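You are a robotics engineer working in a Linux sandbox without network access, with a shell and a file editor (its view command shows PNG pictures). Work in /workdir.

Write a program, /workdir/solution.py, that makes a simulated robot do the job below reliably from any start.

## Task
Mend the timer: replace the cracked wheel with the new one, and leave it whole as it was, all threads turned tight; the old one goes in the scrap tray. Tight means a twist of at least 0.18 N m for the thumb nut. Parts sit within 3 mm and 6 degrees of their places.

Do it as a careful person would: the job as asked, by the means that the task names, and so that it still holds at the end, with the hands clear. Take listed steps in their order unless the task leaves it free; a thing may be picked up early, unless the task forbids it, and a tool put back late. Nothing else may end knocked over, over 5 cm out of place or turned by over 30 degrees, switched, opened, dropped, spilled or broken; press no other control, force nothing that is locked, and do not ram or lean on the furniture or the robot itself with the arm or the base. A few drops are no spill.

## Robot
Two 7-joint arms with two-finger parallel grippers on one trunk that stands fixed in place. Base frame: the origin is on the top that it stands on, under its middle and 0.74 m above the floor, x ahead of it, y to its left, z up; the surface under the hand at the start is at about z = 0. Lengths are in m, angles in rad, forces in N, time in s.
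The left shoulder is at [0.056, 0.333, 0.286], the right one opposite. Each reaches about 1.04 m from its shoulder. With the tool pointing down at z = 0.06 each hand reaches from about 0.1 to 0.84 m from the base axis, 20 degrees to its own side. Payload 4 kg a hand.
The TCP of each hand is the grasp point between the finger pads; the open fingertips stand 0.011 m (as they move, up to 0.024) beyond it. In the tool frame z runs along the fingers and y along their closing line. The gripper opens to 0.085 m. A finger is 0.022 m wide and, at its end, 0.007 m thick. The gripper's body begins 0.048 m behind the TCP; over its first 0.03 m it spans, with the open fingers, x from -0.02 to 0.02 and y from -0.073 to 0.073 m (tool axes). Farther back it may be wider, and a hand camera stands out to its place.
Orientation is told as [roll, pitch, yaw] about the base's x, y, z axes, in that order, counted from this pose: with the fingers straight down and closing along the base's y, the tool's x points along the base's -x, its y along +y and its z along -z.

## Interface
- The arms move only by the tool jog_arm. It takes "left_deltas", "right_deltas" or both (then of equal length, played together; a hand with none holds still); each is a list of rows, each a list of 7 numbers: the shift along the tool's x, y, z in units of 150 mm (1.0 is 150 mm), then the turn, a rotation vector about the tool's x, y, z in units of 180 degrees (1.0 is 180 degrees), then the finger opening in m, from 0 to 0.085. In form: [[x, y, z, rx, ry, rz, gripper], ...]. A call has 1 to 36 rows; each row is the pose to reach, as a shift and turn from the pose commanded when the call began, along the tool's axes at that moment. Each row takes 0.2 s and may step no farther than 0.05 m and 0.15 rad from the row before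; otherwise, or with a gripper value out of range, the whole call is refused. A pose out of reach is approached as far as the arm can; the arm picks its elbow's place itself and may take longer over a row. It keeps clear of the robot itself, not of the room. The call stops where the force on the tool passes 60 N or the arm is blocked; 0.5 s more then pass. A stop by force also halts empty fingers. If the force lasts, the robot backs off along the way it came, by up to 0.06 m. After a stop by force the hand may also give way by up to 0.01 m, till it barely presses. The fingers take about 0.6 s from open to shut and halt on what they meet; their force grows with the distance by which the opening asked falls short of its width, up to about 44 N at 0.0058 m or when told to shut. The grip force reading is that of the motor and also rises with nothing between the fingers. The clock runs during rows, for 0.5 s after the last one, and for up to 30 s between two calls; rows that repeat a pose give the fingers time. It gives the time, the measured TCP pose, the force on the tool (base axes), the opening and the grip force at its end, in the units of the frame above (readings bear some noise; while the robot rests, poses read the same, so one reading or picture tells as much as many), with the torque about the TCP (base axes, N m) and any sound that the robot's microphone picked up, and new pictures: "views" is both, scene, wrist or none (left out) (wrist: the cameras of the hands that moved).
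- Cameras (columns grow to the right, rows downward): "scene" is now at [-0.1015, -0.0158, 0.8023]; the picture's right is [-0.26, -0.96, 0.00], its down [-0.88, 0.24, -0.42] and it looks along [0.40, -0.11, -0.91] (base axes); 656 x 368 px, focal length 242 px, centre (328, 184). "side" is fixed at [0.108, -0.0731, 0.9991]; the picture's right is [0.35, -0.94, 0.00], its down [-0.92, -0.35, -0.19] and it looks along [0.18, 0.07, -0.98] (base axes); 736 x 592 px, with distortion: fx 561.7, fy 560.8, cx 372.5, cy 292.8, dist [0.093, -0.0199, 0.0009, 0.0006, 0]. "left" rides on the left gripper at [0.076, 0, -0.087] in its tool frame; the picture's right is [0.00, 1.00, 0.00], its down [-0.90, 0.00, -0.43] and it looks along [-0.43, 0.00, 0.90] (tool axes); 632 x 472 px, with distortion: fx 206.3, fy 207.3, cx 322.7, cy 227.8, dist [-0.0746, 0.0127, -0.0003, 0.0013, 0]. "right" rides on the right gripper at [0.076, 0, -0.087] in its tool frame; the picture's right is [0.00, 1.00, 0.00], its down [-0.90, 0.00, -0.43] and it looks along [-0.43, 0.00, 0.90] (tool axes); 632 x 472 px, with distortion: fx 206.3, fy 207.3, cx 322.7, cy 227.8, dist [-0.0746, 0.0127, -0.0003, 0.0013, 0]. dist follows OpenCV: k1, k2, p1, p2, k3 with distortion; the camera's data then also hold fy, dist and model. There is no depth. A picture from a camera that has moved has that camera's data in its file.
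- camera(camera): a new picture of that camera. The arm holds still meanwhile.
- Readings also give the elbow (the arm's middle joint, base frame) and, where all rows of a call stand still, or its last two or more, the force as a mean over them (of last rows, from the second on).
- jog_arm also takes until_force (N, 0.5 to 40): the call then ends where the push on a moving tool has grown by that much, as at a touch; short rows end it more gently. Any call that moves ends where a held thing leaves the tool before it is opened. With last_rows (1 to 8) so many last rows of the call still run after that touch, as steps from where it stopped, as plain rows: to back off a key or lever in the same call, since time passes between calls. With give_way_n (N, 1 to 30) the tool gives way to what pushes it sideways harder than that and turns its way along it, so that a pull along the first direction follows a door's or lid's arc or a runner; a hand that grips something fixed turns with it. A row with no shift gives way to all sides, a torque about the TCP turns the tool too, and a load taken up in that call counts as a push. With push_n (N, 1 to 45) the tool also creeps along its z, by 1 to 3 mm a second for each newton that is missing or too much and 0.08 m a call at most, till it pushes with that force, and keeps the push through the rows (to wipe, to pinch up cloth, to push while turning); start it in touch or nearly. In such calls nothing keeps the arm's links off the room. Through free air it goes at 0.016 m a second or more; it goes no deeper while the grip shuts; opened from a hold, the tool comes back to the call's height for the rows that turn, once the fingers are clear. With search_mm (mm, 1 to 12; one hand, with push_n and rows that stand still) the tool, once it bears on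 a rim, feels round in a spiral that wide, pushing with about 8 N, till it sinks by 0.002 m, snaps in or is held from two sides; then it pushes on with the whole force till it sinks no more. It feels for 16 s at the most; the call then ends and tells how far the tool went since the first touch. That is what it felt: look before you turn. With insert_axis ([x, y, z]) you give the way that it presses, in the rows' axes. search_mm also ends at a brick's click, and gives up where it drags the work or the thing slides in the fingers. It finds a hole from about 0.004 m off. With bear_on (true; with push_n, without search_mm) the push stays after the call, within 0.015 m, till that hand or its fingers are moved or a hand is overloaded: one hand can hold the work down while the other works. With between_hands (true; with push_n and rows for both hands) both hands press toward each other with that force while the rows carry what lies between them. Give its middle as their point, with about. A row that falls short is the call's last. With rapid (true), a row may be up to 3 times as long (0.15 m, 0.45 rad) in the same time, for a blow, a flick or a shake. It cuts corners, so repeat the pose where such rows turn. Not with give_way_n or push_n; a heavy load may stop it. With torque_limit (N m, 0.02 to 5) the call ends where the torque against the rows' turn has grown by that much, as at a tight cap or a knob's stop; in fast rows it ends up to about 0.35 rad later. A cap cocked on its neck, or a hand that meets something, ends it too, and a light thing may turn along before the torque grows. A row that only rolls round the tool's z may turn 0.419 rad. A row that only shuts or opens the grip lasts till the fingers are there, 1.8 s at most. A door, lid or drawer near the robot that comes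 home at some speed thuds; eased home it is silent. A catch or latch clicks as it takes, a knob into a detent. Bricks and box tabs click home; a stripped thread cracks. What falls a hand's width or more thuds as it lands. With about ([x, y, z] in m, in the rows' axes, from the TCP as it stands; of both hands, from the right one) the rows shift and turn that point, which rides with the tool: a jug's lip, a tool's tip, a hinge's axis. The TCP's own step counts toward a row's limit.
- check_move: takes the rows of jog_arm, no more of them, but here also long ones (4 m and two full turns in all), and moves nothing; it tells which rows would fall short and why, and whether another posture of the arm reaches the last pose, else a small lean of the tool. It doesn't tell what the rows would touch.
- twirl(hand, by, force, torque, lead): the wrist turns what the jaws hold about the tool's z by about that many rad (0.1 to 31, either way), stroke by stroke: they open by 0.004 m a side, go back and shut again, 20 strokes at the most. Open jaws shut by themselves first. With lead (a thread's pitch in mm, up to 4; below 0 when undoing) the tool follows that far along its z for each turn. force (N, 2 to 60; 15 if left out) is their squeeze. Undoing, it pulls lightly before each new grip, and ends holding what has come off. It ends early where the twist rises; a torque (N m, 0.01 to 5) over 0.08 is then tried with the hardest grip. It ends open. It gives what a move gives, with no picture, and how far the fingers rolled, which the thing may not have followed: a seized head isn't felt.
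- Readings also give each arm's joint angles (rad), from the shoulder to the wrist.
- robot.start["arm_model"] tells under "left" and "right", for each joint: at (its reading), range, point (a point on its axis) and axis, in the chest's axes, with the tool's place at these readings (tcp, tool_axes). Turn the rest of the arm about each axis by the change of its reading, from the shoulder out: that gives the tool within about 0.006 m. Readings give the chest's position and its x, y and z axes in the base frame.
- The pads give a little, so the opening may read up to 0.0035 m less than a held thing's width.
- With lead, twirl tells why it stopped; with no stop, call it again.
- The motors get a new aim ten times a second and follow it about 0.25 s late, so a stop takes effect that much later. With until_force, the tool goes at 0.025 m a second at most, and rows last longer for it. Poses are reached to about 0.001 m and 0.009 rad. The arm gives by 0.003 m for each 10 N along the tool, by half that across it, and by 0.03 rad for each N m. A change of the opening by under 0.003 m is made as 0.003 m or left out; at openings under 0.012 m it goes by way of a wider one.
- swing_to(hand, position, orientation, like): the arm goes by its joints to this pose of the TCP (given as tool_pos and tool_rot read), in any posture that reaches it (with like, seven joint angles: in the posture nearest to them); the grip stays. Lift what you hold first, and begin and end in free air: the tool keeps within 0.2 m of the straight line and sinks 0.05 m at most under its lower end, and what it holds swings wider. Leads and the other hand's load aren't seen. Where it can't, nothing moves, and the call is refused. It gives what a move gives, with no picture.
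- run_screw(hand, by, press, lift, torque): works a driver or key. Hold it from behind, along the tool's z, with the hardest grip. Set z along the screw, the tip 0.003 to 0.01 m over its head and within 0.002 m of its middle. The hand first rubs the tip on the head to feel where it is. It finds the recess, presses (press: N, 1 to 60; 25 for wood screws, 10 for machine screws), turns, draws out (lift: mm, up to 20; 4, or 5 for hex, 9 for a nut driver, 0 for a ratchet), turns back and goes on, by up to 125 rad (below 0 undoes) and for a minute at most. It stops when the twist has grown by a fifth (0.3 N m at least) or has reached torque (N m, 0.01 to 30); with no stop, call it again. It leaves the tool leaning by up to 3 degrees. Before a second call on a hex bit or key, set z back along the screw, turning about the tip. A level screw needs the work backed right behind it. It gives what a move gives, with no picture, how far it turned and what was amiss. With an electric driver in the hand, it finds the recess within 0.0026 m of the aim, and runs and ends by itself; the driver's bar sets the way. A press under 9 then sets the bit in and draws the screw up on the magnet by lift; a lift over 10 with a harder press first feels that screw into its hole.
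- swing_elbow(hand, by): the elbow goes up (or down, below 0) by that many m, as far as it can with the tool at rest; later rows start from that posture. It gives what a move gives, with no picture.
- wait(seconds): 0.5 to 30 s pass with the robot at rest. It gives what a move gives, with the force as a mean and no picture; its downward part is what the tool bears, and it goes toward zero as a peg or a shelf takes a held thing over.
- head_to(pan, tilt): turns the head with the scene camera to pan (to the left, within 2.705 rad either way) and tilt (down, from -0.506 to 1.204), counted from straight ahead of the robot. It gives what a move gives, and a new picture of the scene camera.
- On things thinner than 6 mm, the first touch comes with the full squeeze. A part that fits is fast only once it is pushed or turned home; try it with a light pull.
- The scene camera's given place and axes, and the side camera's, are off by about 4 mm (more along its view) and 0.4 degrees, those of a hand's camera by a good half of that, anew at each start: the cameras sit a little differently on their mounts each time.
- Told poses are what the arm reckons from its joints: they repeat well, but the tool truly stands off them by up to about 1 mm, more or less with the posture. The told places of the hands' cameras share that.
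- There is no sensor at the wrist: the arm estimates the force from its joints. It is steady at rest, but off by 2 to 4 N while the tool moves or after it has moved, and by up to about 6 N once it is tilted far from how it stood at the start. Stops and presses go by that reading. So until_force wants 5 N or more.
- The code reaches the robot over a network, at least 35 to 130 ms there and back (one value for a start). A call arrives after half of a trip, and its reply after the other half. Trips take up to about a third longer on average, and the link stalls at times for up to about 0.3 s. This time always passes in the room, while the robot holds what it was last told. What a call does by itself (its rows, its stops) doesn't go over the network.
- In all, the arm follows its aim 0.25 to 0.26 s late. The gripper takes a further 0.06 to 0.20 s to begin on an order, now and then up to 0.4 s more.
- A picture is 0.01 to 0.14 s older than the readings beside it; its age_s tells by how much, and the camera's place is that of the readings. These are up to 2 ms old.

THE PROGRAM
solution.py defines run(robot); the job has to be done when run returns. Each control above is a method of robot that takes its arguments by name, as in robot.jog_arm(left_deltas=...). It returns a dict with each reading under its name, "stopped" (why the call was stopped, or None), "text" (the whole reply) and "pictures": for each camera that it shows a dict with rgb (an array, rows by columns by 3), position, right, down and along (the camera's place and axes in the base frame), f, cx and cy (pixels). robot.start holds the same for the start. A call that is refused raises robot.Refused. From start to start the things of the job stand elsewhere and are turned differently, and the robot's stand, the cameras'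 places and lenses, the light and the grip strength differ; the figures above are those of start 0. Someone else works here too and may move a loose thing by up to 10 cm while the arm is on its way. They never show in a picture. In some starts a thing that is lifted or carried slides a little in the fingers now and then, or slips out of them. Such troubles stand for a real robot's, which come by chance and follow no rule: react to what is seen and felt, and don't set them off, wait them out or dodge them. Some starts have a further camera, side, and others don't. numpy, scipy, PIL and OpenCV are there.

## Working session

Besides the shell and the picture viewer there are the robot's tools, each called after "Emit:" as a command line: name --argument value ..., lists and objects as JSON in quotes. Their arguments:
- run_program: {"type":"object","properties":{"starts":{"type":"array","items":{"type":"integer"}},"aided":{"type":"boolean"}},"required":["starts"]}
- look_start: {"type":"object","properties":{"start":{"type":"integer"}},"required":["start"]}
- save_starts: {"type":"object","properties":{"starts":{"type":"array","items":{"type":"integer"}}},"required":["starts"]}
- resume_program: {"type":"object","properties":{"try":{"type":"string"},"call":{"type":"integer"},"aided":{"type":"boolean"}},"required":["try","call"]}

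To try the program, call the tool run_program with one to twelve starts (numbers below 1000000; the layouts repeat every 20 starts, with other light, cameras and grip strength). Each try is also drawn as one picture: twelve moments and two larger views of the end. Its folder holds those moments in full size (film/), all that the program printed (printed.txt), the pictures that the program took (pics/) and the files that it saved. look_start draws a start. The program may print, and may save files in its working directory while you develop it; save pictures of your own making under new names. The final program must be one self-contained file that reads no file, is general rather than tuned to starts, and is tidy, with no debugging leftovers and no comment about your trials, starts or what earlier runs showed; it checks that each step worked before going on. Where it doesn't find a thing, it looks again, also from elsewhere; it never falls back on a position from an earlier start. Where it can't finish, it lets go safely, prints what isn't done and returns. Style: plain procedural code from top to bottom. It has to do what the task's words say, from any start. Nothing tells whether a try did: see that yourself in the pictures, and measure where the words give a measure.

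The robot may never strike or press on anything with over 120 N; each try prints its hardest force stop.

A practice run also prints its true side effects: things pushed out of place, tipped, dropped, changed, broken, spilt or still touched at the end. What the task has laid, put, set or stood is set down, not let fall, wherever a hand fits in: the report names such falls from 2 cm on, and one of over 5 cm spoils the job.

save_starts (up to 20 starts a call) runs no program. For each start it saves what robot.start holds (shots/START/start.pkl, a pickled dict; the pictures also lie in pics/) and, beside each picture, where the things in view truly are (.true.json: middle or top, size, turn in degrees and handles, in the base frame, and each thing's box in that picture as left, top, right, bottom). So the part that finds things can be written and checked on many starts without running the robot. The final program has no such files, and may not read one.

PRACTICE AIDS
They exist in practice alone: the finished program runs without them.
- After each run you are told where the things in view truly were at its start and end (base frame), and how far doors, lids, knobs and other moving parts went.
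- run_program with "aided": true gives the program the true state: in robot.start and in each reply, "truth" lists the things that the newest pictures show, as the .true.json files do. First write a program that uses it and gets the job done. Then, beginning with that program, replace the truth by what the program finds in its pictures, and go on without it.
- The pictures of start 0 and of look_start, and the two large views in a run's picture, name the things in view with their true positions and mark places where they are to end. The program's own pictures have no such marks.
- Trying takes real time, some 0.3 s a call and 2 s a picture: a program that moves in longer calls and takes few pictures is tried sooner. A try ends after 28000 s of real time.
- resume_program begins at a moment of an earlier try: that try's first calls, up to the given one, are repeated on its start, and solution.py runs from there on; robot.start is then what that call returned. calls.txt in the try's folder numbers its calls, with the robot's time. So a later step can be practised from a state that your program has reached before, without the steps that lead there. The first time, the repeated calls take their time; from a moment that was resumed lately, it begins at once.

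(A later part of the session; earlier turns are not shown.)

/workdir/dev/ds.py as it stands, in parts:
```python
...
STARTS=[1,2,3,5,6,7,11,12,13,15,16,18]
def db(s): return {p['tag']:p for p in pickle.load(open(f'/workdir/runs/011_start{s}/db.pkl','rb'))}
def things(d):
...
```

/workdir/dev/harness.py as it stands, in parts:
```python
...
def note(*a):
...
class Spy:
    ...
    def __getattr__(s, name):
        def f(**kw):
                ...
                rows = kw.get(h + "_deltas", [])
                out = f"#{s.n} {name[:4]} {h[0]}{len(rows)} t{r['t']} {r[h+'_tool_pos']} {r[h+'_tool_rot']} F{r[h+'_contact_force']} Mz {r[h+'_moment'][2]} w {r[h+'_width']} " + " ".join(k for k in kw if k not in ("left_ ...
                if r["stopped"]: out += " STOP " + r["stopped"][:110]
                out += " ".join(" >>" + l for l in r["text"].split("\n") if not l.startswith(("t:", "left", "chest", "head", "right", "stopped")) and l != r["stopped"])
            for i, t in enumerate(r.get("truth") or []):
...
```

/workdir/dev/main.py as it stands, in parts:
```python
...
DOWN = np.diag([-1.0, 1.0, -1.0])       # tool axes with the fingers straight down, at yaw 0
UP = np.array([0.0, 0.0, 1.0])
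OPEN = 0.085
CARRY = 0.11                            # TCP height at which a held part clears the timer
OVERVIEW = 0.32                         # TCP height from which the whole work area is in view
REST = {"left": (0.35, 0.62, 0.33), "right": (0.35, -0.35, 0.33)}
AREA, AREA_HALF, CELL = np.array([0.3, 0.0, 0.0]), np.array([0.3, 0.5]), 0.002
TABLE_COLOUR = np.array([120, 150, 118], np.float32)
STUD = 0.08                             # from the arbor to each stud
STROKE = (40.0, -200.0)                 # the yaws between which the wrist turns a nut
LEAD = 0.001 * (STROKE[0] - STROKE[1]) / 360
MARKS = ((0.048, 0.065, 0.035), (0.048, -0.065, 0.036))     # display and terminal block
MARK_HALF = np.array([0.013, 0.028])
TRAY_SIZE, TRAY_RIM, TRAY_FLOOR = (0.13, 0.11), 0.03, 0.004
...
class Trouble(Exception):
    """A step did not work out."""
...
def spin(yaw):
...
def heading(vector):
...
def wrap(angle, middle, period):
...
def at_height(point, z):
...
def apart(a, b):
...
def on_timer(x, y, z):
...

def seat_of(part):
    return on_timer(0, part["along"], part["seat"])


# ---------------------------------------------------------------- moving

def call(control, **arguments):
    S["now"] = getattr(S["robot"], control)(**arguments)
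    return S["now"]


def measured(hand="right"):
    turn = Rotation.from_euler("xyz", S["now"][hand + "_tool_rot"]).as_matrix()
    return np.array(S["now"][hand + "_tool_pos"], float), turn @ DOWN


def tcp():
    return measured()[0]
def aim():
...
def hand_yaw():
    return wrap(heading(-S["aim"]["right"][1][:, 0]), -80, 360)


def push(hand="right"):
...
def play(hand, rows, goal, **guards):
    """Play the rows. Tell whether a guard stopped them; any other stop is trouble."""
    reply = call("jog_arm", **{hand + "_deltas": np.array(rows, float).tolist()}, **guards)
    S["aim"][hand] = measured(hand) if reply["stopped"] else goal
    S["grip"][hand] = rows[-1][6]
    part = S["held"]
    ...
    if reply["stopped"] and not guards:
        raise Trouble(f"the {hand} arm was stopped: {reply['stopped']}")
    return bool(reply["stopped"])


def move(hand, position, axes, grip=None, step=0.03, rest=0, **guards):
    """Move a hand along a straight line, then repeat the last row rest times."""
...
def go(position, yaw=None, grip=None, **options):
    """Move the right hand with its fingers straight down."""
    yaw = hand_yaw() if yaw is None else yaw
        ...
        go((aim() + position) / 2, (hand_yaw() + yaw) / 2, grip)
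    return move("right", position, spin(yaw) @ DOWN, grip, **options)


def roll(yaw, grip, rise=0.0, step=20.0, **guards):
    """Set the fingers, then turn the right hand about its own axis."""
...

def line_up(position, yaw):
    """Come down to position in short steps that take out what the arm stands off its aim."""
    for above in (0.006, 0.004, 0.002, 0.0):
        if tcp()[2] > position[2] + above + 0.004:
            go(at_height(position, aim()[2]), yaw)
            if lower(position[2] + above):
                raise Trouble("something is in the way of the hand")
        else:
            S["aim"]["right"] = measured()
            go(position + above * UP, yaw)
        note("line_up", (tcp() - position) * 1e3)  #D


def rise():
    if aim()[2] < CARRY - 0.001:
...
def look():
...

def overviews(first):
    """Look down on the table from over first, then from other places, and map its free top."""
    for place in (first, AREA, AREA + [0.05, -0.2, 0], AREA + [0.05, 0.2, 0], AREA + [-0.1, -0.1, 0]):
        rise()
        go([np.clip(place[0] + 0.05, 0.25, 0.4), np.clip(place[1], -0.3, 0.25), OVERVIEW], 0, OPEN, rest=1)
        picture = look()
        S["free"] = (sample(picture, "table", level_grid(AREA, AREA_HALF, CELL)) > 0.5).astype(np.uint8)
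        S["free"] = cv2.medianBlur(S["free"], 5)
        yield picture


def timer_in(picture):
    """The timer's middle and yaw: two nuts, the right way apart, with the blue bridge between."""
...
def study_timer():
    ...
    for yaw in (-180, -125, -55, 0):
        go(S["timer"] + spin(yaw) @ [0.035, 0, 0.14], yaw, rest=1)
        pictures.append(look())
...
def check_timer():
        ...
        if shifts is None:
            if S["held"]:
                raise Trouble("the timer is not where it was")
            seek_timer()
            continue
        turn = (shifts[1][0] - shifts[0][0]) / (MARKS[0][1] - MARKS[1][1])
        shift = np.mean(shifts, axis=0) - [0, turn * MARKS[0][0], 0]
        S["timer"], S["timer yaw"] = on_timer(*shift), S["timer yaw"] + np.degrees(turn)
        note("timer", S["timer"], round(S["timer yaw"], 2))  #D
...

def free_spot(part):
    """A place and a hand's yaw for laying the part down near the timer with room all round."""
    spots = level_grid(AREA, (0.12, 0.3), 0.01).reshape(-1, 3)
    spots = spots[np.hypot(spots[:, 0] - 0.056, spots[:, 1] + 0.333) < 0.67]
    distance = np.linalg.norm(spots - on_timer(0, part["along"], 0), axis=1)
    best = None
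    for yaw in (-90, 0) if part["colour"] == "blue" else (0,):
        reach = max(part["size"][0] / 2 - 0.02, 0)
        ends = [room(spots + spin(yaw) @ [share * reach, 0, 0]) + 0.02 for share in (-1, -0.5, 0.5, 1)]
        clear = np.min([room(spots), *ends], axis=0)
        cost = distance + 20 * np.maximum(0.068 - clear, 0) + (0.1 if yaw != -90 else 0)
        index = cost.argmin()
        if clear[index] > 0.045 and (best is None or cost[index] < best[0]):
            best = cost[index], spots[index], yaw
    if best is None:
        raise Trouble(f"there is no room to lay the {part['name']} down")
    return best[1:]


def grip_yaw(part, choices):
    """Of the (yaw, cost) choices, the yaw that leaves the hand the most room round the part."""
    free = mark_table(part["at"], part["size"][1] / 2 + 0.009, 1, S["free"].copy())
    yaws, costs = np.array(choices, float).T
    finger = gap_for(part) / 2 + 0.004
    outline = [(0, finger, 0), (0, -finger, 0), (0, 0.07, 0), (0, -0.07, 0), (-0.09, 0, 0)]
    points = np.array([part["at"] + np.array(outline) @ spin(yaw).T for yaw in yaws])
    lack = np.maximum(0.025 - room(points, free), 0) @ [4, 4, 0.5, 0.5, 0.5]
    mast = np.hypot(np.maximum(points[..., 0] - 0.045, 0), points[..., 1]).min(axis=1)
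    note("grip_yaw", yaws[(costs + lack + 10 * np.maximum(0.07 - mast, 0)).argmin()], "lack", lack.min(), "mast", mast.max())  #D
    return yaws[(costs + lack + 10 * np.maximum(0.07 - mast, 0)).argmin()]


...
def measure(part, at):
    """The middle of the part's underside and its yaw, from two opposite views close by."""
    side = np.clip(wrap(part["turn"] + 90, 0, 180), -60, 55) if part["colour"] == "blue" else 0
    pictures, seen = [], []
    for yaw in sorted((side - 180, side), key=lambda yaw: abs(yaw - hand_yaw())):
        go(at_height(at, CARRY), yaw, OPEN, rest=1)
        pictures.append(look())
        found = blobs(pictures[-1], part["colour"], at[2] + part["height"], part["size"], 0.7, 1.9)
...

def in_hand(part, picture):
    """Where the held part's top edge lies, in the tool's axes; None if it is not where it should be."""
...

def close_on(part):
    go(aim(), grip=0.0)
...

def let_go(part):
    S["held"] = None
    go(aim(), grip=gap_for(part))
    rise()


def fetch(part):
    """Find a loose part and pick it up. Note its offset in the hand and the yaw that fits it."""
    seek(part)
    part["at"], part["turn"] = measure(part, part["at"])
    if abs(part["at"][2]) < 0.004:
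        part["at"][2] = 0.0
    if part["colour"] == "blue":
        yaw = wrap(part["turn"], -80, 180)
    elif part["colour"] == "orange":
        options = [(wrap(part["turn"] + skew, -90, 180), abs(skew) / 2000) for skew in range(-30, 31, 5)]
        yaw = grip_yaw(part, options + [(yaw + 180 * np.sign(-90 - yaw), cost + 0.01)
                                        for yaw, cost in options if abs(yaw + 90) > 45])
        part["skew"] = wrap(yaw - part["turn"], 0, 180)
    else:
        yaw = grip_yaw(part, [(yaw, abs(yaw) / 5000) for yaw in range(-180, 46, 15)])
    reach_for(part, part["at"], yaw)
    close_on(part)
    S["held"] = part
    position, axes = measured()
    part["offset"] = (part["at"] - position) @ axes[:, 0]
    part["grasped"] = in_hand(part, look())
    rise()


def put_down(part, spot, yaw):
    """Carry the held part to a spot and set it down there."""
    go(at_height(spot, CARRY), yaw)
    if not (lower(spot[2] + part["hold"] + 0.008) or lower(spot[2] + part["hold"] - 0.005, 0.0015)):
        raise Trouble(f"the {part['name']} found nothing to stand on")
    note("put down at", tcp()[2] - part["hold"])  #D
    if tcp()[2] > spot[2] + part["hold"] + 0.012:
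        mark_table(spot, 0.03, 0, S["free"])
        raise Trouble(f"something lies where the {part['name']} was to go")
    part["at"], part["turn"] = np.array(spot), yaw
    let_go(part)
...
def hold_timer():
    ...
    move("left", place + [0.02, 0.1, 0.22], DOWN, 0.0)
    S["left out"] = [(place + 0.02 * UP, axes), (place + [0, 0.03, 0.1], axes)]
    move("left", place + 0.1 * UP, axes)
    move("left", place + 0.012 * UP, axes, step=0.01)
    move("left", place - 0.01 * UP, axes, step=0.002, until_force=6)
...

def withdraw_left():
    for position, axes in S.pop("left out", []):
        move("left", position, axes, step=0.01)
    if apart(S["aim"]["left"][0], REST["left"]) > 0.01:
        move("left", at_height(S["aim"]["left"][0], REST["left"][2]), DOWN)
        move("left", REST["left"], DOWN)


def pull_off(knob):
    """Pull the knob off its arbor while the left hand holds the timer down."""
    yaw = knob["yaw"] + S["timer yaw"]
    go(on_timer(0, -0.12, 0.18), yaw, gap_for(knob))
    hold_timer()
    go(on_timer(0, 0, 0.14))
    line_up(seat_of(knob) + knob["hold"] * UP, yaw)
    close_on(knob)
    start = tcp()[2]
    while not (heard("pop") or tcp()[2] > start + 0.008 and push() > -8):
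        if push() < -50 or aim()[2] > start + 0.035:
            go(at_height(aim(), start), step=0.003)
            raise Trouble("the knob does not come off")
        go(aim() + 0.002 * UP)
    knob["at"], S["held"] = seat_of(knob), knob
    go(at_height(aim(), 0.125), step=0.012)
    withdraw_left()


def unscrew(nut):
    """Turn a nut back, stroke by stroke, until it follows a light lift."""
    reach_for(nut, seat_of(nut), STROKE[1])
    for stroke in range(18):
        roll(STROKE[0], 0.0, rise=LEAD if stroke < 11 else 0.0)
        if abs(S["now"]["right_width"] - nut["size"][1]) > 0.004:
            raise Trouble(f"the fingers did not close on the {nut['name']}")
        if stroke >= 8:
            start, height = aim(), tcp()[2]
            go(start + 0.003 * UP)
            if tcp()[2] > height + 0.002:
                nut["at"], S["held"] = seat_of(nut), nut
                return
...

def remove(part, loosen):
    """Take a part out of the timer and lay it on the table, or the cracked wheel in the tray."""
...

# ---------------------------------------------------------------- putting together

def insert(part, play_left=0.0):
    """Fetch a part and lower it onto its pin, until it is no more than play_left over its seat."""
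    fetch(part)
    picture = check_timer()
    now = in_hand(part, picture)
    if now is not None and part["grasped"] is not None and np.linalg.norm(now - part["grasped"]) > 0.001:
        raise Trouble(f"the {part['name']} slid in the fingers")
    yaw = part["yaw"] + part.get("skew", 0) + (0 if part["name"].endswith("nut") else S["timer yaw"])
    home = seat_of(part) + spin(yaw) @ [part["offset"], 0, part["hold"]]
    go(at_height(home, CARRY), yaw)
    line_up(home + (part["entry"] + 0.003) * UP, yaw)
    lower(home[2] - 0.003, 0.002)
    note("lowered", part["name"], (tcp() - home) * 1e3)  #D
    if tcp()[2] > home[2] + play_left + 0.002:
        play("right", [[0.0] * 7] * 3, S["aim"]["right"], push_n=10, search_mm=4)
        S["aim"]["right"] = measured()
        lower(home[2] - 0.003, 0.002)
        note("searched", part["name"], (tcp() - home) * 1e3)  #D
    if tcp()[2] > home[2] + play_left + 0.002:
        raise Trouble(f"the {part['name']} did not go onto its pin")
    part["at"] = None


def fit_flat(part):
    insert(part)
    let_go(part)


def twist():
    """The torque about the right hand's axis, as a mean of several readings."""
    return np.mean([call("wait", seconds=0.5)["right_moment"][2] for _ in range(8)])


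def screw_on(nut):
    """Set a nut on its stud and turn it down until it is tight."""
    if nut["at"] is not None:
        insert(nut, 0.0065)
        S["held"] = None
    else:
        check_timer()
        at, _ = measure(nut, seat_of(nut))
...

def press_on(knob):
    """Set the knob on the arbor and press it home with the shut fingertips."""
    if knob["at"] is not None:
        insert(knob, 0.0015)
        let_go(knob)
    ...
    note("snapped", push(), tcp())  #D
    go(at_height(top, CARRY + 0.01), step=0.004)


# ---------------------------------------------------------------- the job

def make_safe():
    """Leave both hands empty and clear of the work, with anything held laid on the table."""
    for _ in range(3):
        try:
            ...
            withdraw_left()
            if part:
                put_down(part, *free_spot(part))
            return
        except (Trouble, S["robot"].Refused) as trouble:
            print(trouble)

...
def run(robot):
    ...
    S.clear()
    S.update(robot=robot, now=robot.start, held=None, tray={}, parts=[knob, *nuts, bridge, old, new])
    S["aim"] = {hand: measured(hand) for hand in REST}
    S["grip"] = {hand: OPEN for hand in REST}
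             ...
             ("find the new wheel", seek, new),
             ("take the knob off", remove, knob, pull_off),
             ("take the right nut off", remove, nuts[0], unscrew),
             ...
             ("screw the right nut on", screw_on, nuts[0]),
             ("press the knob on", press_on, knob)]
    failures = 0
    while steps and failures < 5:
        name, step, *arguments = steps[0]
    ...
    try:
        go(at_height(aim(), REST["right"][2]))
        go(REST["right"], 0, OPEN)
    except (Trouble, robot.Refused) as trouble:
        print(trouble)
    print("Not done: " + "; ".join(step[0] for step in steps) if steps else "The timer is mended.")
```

```bash
cd /workdir; cp dev/main.py dev/main_v1.py; python - <<'E'
s=open('dev/main.py').read()
def rep(a,b,n=1):
    global s
    assert s.count(a)==n,(a,s.count(a))
    s=s.replace(a,b)
def between(start,end,new):
    global s
    i=s.index(start); j=s.index(end,i)
    s=s[:i]+new+s[j:]
rep('''REST = {"left": (0.35, 0.62, 0.33), "right": (0.35, -0.35, 0.33)}
''','''REST = {"left": (0.35, 0.62, 0.33), "right": (0.42, -0.15, 0.33)}
BASE = {"left": np.array([0.06, 0.33, 0.0]), "right": np.array([0.06, -0.33, 0.0])}
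KEEP_OFF = {"left": 0.17, "right": 0.255}       # the upright right hand gets no nearer to a base
''')
rep('''def seat_of(part):
    return on_timer(0, part["along"], part["seat"])
''','''def seat_of(part):
    return on_timer(0, part["along"], part["seat"])


def within_reach(point):
    """The nearest point that the upright right hand reaches without crowding an arm's base."""
    point = np.array(point, float)
    for hand, base in BASE.items():
        radius = KEEP_OFF[hand] + (0.6 * max(point[2] - CARRY, 0) if hand == "right" else 0)
        point += at_height(point - base, 0) * max(radius / apart(point, base) - 1, 0)
    return point


def easy_yaw(point):
    """The yaw nearest to 0 that leaves the right wrist some play at this point."""
    return min(0, heading(point - BASE["right"]) - 40)
''')
rep('''    return wrap(heading(-S["aim"]["right"][1][:, 0]), -80, 360)''','''    return wrap(heading(S["aim"]["right"][1][:, 1]) - 90, -80, 360)''')
rep('''    S["aim"][hand] = measured(hand) if reply["stopped"] else goal
''','''    short = "out of reach" in reply["text"]
    S["aim"][hand] = measured(hand) if reply["stopped"] or short else goal
''')
rep('''        raise Trouble(f"the {hand} arm was stopped: {reply['stopped']}")
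''','''        raise Trouble(f"the {hand} arm was stopped: {reply['stopped']}")
    if short and np.linalg.norm(measured(hand)[0] - goal[0]) > 0.003:
        raise Trouble(f"the {hand} arm does not reach")
''')
rep('''    """Move the right hand with its fingers straight down."""''','''    """Move the right hand with its fingers down."""''')
rep('''    return move("right", position, spin(yaw) @ DOWN, grip, **options)
''','''    return move("right", position, spin(yaw) @ S["lean"] @ DOWN, grip, **options)


def lean_for(point, yaw):
    """From now on lean the right hand so that its wrist keeps off the arms' bases at this point."""
    shift = spin(-yaw) @ (within_reach(point) - point)
    S["lean"] = Rotation.from_rotvec(np.cross(UP, shift) / 0.3).as_matrix()
''')
between('def line_up','def rise','''def line_up(position, yaw):
    """Come down to position; the last short steps take out what the arm stands off its aim."""
    go(at_height(position, aim()[2]), yaw)
    if lower(position[2] + 0.006):
        raise Trouble("something is in the way of the hand")
    for above in (0.004, 0.002, 0.0):
        S["aim"]["right"] = (aim() + tcp()) / 2, S["aim"]["right"][1]
        go(position + above * UP, yaw)
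        note("line_up", (tcp() - position) * 1e3)  #D


''')
between('def overviews','def timer_in','''def overviews(first):
    """Look down on the table from over first, then from other places, and map its free top."""
    for x, y in (first[:2] + [0.05, 0], (0.35, 0.0), (0.4, -0.15), (0.33, 0.18), (0.25, 0.05)):
        rise()
        go(within_reach([np.clip(x, 0.25, 0.38), np.clip(y, -0.12, 0.18), OVERVIEW]), 0, OPEN, rest=1)
        picture = look()
        table = sample(picture, "table", level_grid(AREA, AREA_HALF, CELL)) > 0.5
        S["free"] = cv2.medianBlur(table.astype(np.uint8), 5)
        yield picture


''')
rep('''        go(S["timer"] + spin(yaw) @ [0.035, 0, 0.14], yaw, rest=1)''','''        go(within_reach(S["timer"] + spin(yaw) @ [0.035, 0, 0.14]), yaw, rest=1)''')
between('def free_spot','def grip_yaw','''def free_spot(part):
    """A place and a hand's yaw for laying the part down near the timer with room all round.

    The way there keeps off anything as large as the leaflet, and the bridge keeps its room.
    """
    free, bridge = S["free"].copy(), S["bridge"]
    if part is not bridge and bridge["at"] is None:
        spot, yaw = free_spot(bridge)
        for along in np.linspace(-0.075, 0.075, 9):
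            mark_table(spot + spin(yaw) @ [along, 0, 0], 0.022, 0, free)
    spots = level_grid(AREA, (0.14, 0.32), 0.01).reshape(-1, 3)
    right, left = (np.linalg.norm(spots - BASE[hand], axis=1) for hand in ("right", "left"))
    spots = spots[(right > KEEP_OFF["right"] + 0.01) & (right < 0.67) & (left > KEEP_OFF["left"] + 0.02)]
    ways = S["timer"] + np.linspace(0.3, 1, 12)[:, None, None] * (spots - S["timer"])
    not_large = cv2.distanceTransform(1 - S["free"], cv2.DIST_L2, 5) * CELL < 0.095
    spots = spots[room(ways, not_large.astype(np.uint8)).min(axis=0) > 0.095 + 0.05]
    distance = np.linalg.norm(spots - on_timer(0, part["along"], 0), axis=1)
    options = []
    for yaw in (-90, -135, -45, 0) if part is bridge else (-90,):
        reach = max(part["size"][0] / 2 - 0.02, 0)
        ends = [room(spots + spin(yaw) @ [share * reach, 0, 0], free) + 0.015 for share in (-1, -0.5, 0.5, 1)]
        clear = np.min([room(spots, free), *ends], axis=0)
        cost = distance + 20 * np.maximum(0.062 - clear, 0) + (0.1 if yaw != -90 else 0)
        options += [(cost[index], spots[index], yaw) for index in np.flatnonzero(clear > 0.04)]
    if not options:
        raise Trouble(f"there is no room to lay the {part['name']} down")
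    _, spot, yaw = min(options, key=lambda option: option[0])
    return spot, yaw if part is bridge else easy_yaw(spot)


''')
rep('''    side = np.clip(wrap(part["turn"] + 90, 0, 180), -60, 55) if part["colour"] == "blue" else 0
''','''    view = within_reach([max(at[0], 0.15), at[1], CARRY])
    side = easy_yaw(view)
    if part is S["bridge"]:
        side = np.clip(wrap(part["turn"] + 90, side, 180), -60, side + 50)
''')
rep('''        go(at_height(at, CARRY), yaw, OPEN, rest=1)
        pictures''','''        go(view, yaw, OPEN, rest=1)
        pictures''')
between('def in_hand','def close_on','')
between('def let_go','def put_down','''def let_go(part):
    S["held"] = None
    go(aim(), grip=gap_for(part))
    rise()
    S["lean"] = np.eye(3)


def locate(part):
    """Find and measure a loose part. If it is on its pin, it no longer counts as loose."""
    seek(part)
    at, part["turn"] = measure(part, part["at"])
    if abs(at[2]) < 0.004:
        at[2] = 0.0
    on_pin = apart(at, seat_of(part)) < 0.003 and -0.003 < at[2] - part["seat"] < part["entry"] - 0.004
    part["at"] = None if on_pin else at


def pick_up(part, yaw):
    """Pick up a part that has been located, and note its offset in the hand."""
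    reach_for(part, part["at"], yaw)
    close_on(part)
    S["held"] = part
    position, axes = measured()
    part["offset"] = (part["at"] - position) @ axes[:, 0]
    rise()


def fetch(part):
    """Find a loose part and pick it up, unless it is on its pin. Tell whether it is held.

    A part too near an arm's base is first moved out of there with the hand leaning.
    """
    locate(part)
    if part["at"] is not None and apart(within_reach(part["at"]), part["at"]) > 0.008:
        yaw = max(wrap(heading(part["at"] - within_reach(part["at"])), -150, 360), -230)
        if part is S["bridge"]:
            yaw = wrap(part["turn"], -90, 180)
        lean_for(part["at"], yaw)
        pick_up(part, yaw)
        spot, turn = free_spot(part)
        put_down(part, spot, turn if part is S["bridge"] else yaw)
        locate(part)
    if part["at"] is None:
        return False
    easy = easy_yaw(part["at"])
    if part is S["bridge"]:
        yaw = wrap(part["turn"], easy - 70, 180)
    elif part["colour"] == "orange":
        skews = [(wrap(part["turn"] + skew, -90, 180), abs(skew) / 2000) for skew in range(-30, 31, 5)]
        turned = [(yaw + 180 * np.sign(-90 - yaw), cost + 0.01) for yaw, cost in skews]
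        yaw = grip_yaw(part, [option for option in skews + turned if -225 < option[0] < easy + 40])
        part["skew"] = wrap(yaw - part["turn"], 0, 180)
    else:
        yaw = grip_yaw(part, [(easy + turn, abs(turn) / 5000) for turn in range(-180, 31, 15)])
    pick_up(part, yaw)
    return True


''')
rep('''    S["left out"] = [(place + 0.02 * UP, axes), (place + [0, 0.03, 0.1], axes)]
    move("left", place + 0.1 * UP, axes)
''','''    S["left out"] = [(place + 0.02 * UP, axes), (place + 0.1 * UP, axes), S["aim"]["left"]]
    move("left", place + 0.1 * UP, axes)
''')
between('def withdraw_left','def pull_off','''def withdraw_left():
    """Take the left hand back along the way that it came, with the right one out of its way."""
    if S["left out"]:
        go(on_timer(0, -0.12, 0.125))
    while S["left out"]:
        move("left", *S["left out"].pop(0), step=0.015)
    if apart(S["aim"]["left"][0], REST["left"]) > 0.01:
        move("left", at_height(S["aim"]["left"][0], REST["left"][2]), DOWN)
        move("left", REST["left"], DOWN)


def slide_timer(knob, goal):
    """Slide the timer over the table by its knob until its middle is at goal."""
    for _ in range(4):
        if apart(S["timer"], goal) < 0.003:
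            return
        reach_for(knob, seat_of(knob), wrap(heading(goal - S["timer"]) + 90, -60, 180))
        close_on(knob)
        go(at_height(goal, aim()[2]), step=0.003)
        S["aim"]["right"] = tcp(), S["aim"]["right"][1]
        S["timer"] = at_height(tcp(), 0)
        let_go(knob)
        check_timer()
    raise Trouble("the timer does not slide")


def bring_within_reach(knob):
    """Slide the timer a little if its left nut is too near the left arm's base."""
    nut = on_timer(0, STUD, 0)
    shift = within_reach(nut) - nut
    if np.linalg.norm(shift) > 0.01:
        S.setdefault("stood at", S["timer"])
        slide_timer(knob, S["timer"] + shift)


''')
rep('''    knob["at"], S["held"] = seat_of(knob), knob
    go(at_height(aim(), 0.125), step=0.012)
''','''    knob["at"], S["held"] = seat_of(knob), knob
    go(at_height(aim(), 0.125), step=0.012)
''')
rep('''        if stroke >= 8:
            start, height = aim(), tcp()[2]
            go(start + 0.003 * UP)
            if tcp()[2] > height + 0.002:
''','''        if stroke >= 9:
            start, height = aim(), tcp()[2]
            go(start + 0.005 * UP)
            if tcp()[2] > height + 0.0025 and push() > -8:
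''')
rep('rise=LEAD if stroke < 11 else 0.0','rise=LEAD if stroke < 10 else 0.0')
between('def remove','# ---------------------------------------------------------------- putting together','''def scrap(part):
    """Set the held part down in the scrap tray."""
    for _ in range(3):
        expected = S["tray"]["at"]
        view = within_reach(at_height(expected, CARRY + 0.02) + [0.04, 0, 0])
        go(view, easy_yaw(view), rest=1)
        found = blobs(look(), "red", TRAY_RIM, TRAY_SIZE, 0.75, 1.35)
        if not found:
            break
        S["tray"] = min(found, key=lambda blob: apart(blob["at"], expected))
        note("tray", S["tray"])  #D
        if apart(S["tray"]["at"], expected) < 0.012:
            spot = at_height(S["tray"]["at"], TRAY_FLOOR)
            yaw = wrap(S["tray"]["yaw"] + 90, easy_yaw(spot) - 70, 180)
            lean_for(spot, yaw)
            put_down(part, spot, yaw)
            return
    raise Trouble("the scrap tray is not where it was")


def remove(part, loosen):
    """Take a part out of the timer and lay it on the table, or the cracked wheel in the tray."""
    if part["scrap"]:
        find_tray()
    else:
        next(overviews(S["timer"]))
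        free_spot(part)
    if part["at"] is None or not fetch(part):
        check_timer()
        loosen(part)
        rise()
    if part["scrap"]:
        scrap(part)
    else:
        put_down(part, *free_spot(part))


''')
between('def insert','def press_on','''def insert(part, play_left=0.0):
    """Lower the held part onto its pin, until it is no more than play_left over its seat."""
    check_timer()
    yaw = part["yaw"] + part.get("skew", 0) + (0 if part["name"].endswith("nut") else S["timer yaw"])
    home = seat_of(part) + spin(yaw) @ [part["offset"], 0, part["hold"]]
    go(at_height(home, CARRY), yaw)
    line_up(home + (part["entry"] + 0.003) * UP, yaw)
    lower(home[2] - 0.003, 0.002)
    note("lowered", part["name"], (tcp() - home) * 1e3)  #D
    if tcp()[2] > home[2] + play_left + 0.002:
        play("right", [[0.0] * 7] * 3, S["aim"]["right"], push_n=10, search_mm=4)
        S["aim"]["right"] = measured()
        lower(home[2] - 0.003, 0.002)
        note("searched", part["name"], (tcp() - home) * 1e3)  #D
    if tcp()[2] > home[2] + play_left + 0.002:
        raise Trouble(f"the {part['name']} did not go onto its pin")
    part["at"] = None


def fit_flat(part):
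    if part["at"] is not None and fetch(part):
        insert(part)
        let_go(part)


def screw_on(nut):
    """Set a nut on its stud, run it down in long strokes and turn it tight."""
    if nut["at"] is not None and fetch(nut):
        insert(nut, 0.0065)
        S["held"] = None
    else:
        check_timer()
        at, _ = measure(nut, seat_of(nut))
        reach_for(nut, at_height(seat_of(nut), max(at[2], nut["seat"])), STROKE[0])
    home, z = seat_of(nut) + nut["hold"] * UP, tcp()[2]
    while z > home[2] + 0.0015:
        z -= LEAD
        resisted = roll(STROKE[1], 0.0, rise=z - aim()[2], step=17, torque_limit=0.4)
        if abs(S["now"]["right_width"] - nut["size"][1]) > 0.004:
            raise Trouble(f"the fingers did not close on the {nut['name']}")
        roll(STROKE[0], gap_for(nut))
        go(at_height(home, z), STROKE[0])
        if resisted:
            break
    for _ in range(5):
        go(aim(), np.mean(STROKE), gap_for(nut))
        go(home + 0.0005 * UP)
        reply = call("twirl", hand="right", by=9.0, force=25, torque=TIGHT, lead=1.0)
        S["aim"]["right"] = measured()
        if "torque asked" in (reply["stopped"] or ""):
            break
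    else:
        raise Trouble(f"the {nut['name']} does not get tight")
    let_go(nut)
    at, _ = measure(nut, seat_of(nut))
    if abs(at[2] - nut["seat"]) > 0.002:
        raise Trouble(f"the {nut['name']} is not down on the bridge")


''')
rep('''    if knob["at"] is not None:
        insert(knob, 0.0015)''','''    if knob["at"] is not None and fetch(knob):
        insert(knob, 0.0015)''')
rep('''LEAD = 0.001 * (STROKE[0] - STROKE[1]) / 360
''','''LEAD = 0.001 * (STROKE[0] - STROKE[1]) / 360
TIGHT = 0.32                            # N m, well over the least twist that counts as tight
''')
rep('''    go(at_height(top, CARRY + 0.01), step=0.004)
''','''    go(at_height(top, CARRY + 0.01), step=0.004)


def slide_back(knob):
    if "stood at" in S:
        check_timer()
        slide_timer(knob, S["stood at"])
''')
rep('''            if part:
                put_down(part, *free_spot(part))
            return
''','''            if part:
                put_down(part, *free_spot(part))
            S["lean"] = np.eye(3)
            return
''')
rep('''    S.update(robot=robot, now=robot.start, held=None, tray={}, parts=[knob, *nuts, bridge, old, new])
''','''    S.update(robot=robot, now=robot.start, held=None, lean=np.eye(3), tray={},
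             parts=[knob, *nuts, bridge, old, new], bridge=bridge)
    S["left out"] = []
''')
rep('''             ("take the knob off"''','''             ("bring the timer within reach", bring_within_reach, knob),
             ("take the knob off"''')
rep('''press_on, knob)]''','''press_on, knob),
             ("slide the timer back", slide_back, knob)]''')
rep('''    while steps and failures < 5:''','''    while steps and failures < 5 and not S["held"]:''')
rep('''    try:
        go(at_height(aim(), REST["right"][2]))
        go(REST["right"], 0, OPEN)
''','''    try:
        if S["held"]:
            lower(0.015)
            let_go(S["held"])
        go(within_reach(at_height(aim(), REST["right"][2])))
        go(REST["right"], 0, OPEN)
''')
open('dev/main.py','w').write(s)
h=open('dev/harness.py').read()
h=h.replace('''r["stopped"][:110]''','''r["stopped"][:60]''').replace('''"head", "right", "stopped"))''','''"head", "right_", "right joints", "stopped", "stops so"))''').replace('"left", "chest"','"left_", "left joints", "chest"')
h=h.replace('''w {r[h+'_width']} "''','''w {r[h+'_width']} q{np.round(r[h+'_joint angles'],1)[[0,1,3,6]]} "''')
open('dev/harness.py','w').write(h)
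E
dev/build; cat > /tmp/o2.py <<'E'
import sys; sys.path.insert(0,'/workdir/dev')
from ds import *
import main as M, time
M.note=lambda *a:None
S=M.S; ims=[]
for s in STARTS:
    d=db(s); th=things(d); p=M.with_colours(d['high'])
    S['timer'],S['timer yaw']=M.timer_in(p)
    g=M.level_grid(M.AREA,M.AREA_HALF,M.CELL)
    S['free']=cv2.medianBlur((M.sample(p,'table',g)>0.5).astype(np.uint8),5)
    rgb=np.ascontiguousarray(np.clip(M.sample(p,'rgb',g),0,255).astype(np.uint8))
    S['bridge']=b=dict(M.BRIDGE,name='bridge',along=0,at=None)
    t0=time.time(); out=[]
    for part in (dict(M.KNOB,name='knob',along=0),dict(M.NUT,name='rn',along=-.08),dict(M.NUT,name='ln',along=.08),b):
        try: spot,yaw=M.free_spot(part)
        except M.Trouble as e: out.append(str(e)); continue
        out.append((spot[:2].round(2).tolist(),round(float(M.room(spot)),3)))
        for a in (np.linspace(-.075,.075,9) if part is b else [0]):
            q=spot+M.spin(yaw)@[a,0,0]
            M.mark_table(q,part['size'][1]/2+0.003,0,S['free']); M.mark_table(q,part['size'][1]/2,dict(black=(0,0,0),yellow=(255,255,0),blue=(0,0,255))[part['colour']],rgb)
    print(s,out,round(time.time()-t0,2)); ims.append(rgb[::-1,::-1][20:,40:-40])
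cv2.imwrite('/workdir/v/a.png',np.vstack([np.hstack(ims[i:i+3]) for i in(0,3,6,9)])[:,:,::-1])
E
python /tmp/o2.py
```

```text
1057 solution.py
1 [([0.37, -0.06], 0.065), ([0.18, -0.06], 0.066), ([0.26, 0.29], 0.063), ([0.16, 0.1], 0.064)] 0.08
2 [([0.42, 0.17], 0.063), ([0.37, -0.06], 0.063), ([0.25, 0.28], 0.063), ([0.16, 0.1], 0.064)] 0.08
3 [([0.42, -0.01], 0.063), ([0.3, -0.07], 0.069), ([0.25, 0.28], 0.063), ([0.16, 0.1], 0.064)] 0.08
5 [([0.31, 0.22], 0.062), ([0.21, -0.11], 0.053), ([0.23, 0.24], 0.063), ([0.37, 0.05], 0.064)] 0.08
6 [([0.31, 0.26], 0.063), ([0.24, -0.06], 0.06), ([0.25, 0.31], 0.058), ([0.33, -0.13], 0.062)] 0.08
7 [([0.43, 0.02], 0.068), ([0.36, -0.06], 0.062), ([0.25, 0.28], 0.063), ([0.16, 0.1], 0.068)] 0.09
11 [([0.37, -0.02], 0.062), ([0.19, -0.04], 0.062), ([0.44, -0.07], 0.066), ([0.16, 0.12], 0.062)] 0.08
12 [([0.37, -0.07], 0.062), ([0.31, -0.13], 0.062), ([0.24, 0.24], 0.064), ([0.36, 0.19], 0.064)] 0.08
13 [([0.19, -0.02], 0.063), ([0.34, 0.0], 0.058), ([0.4, -0.27], 0.068), ([0.37, 0.2], 0.062)] 0.08
15 [([0.16, 0.03], 0.063), ([0.31, 0.13], 0.055), ([0.35, -0.2], 0.063), ([0.31, 0.29], 0.062)] 0.08
16 [([0.29, -0.19], 0.069), ([0.32, -0.27], 0.066), ([0.25, 0.26], 0.054), ([0.32, 0.23], 0.063)] 0.08
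18 [([0.21, -0.06], 0.063), ([0.41, 0.24], 0.065), ([0.31, 0.29], 0.063), ([0.16, 0.13], 0.062)] 0.08
```

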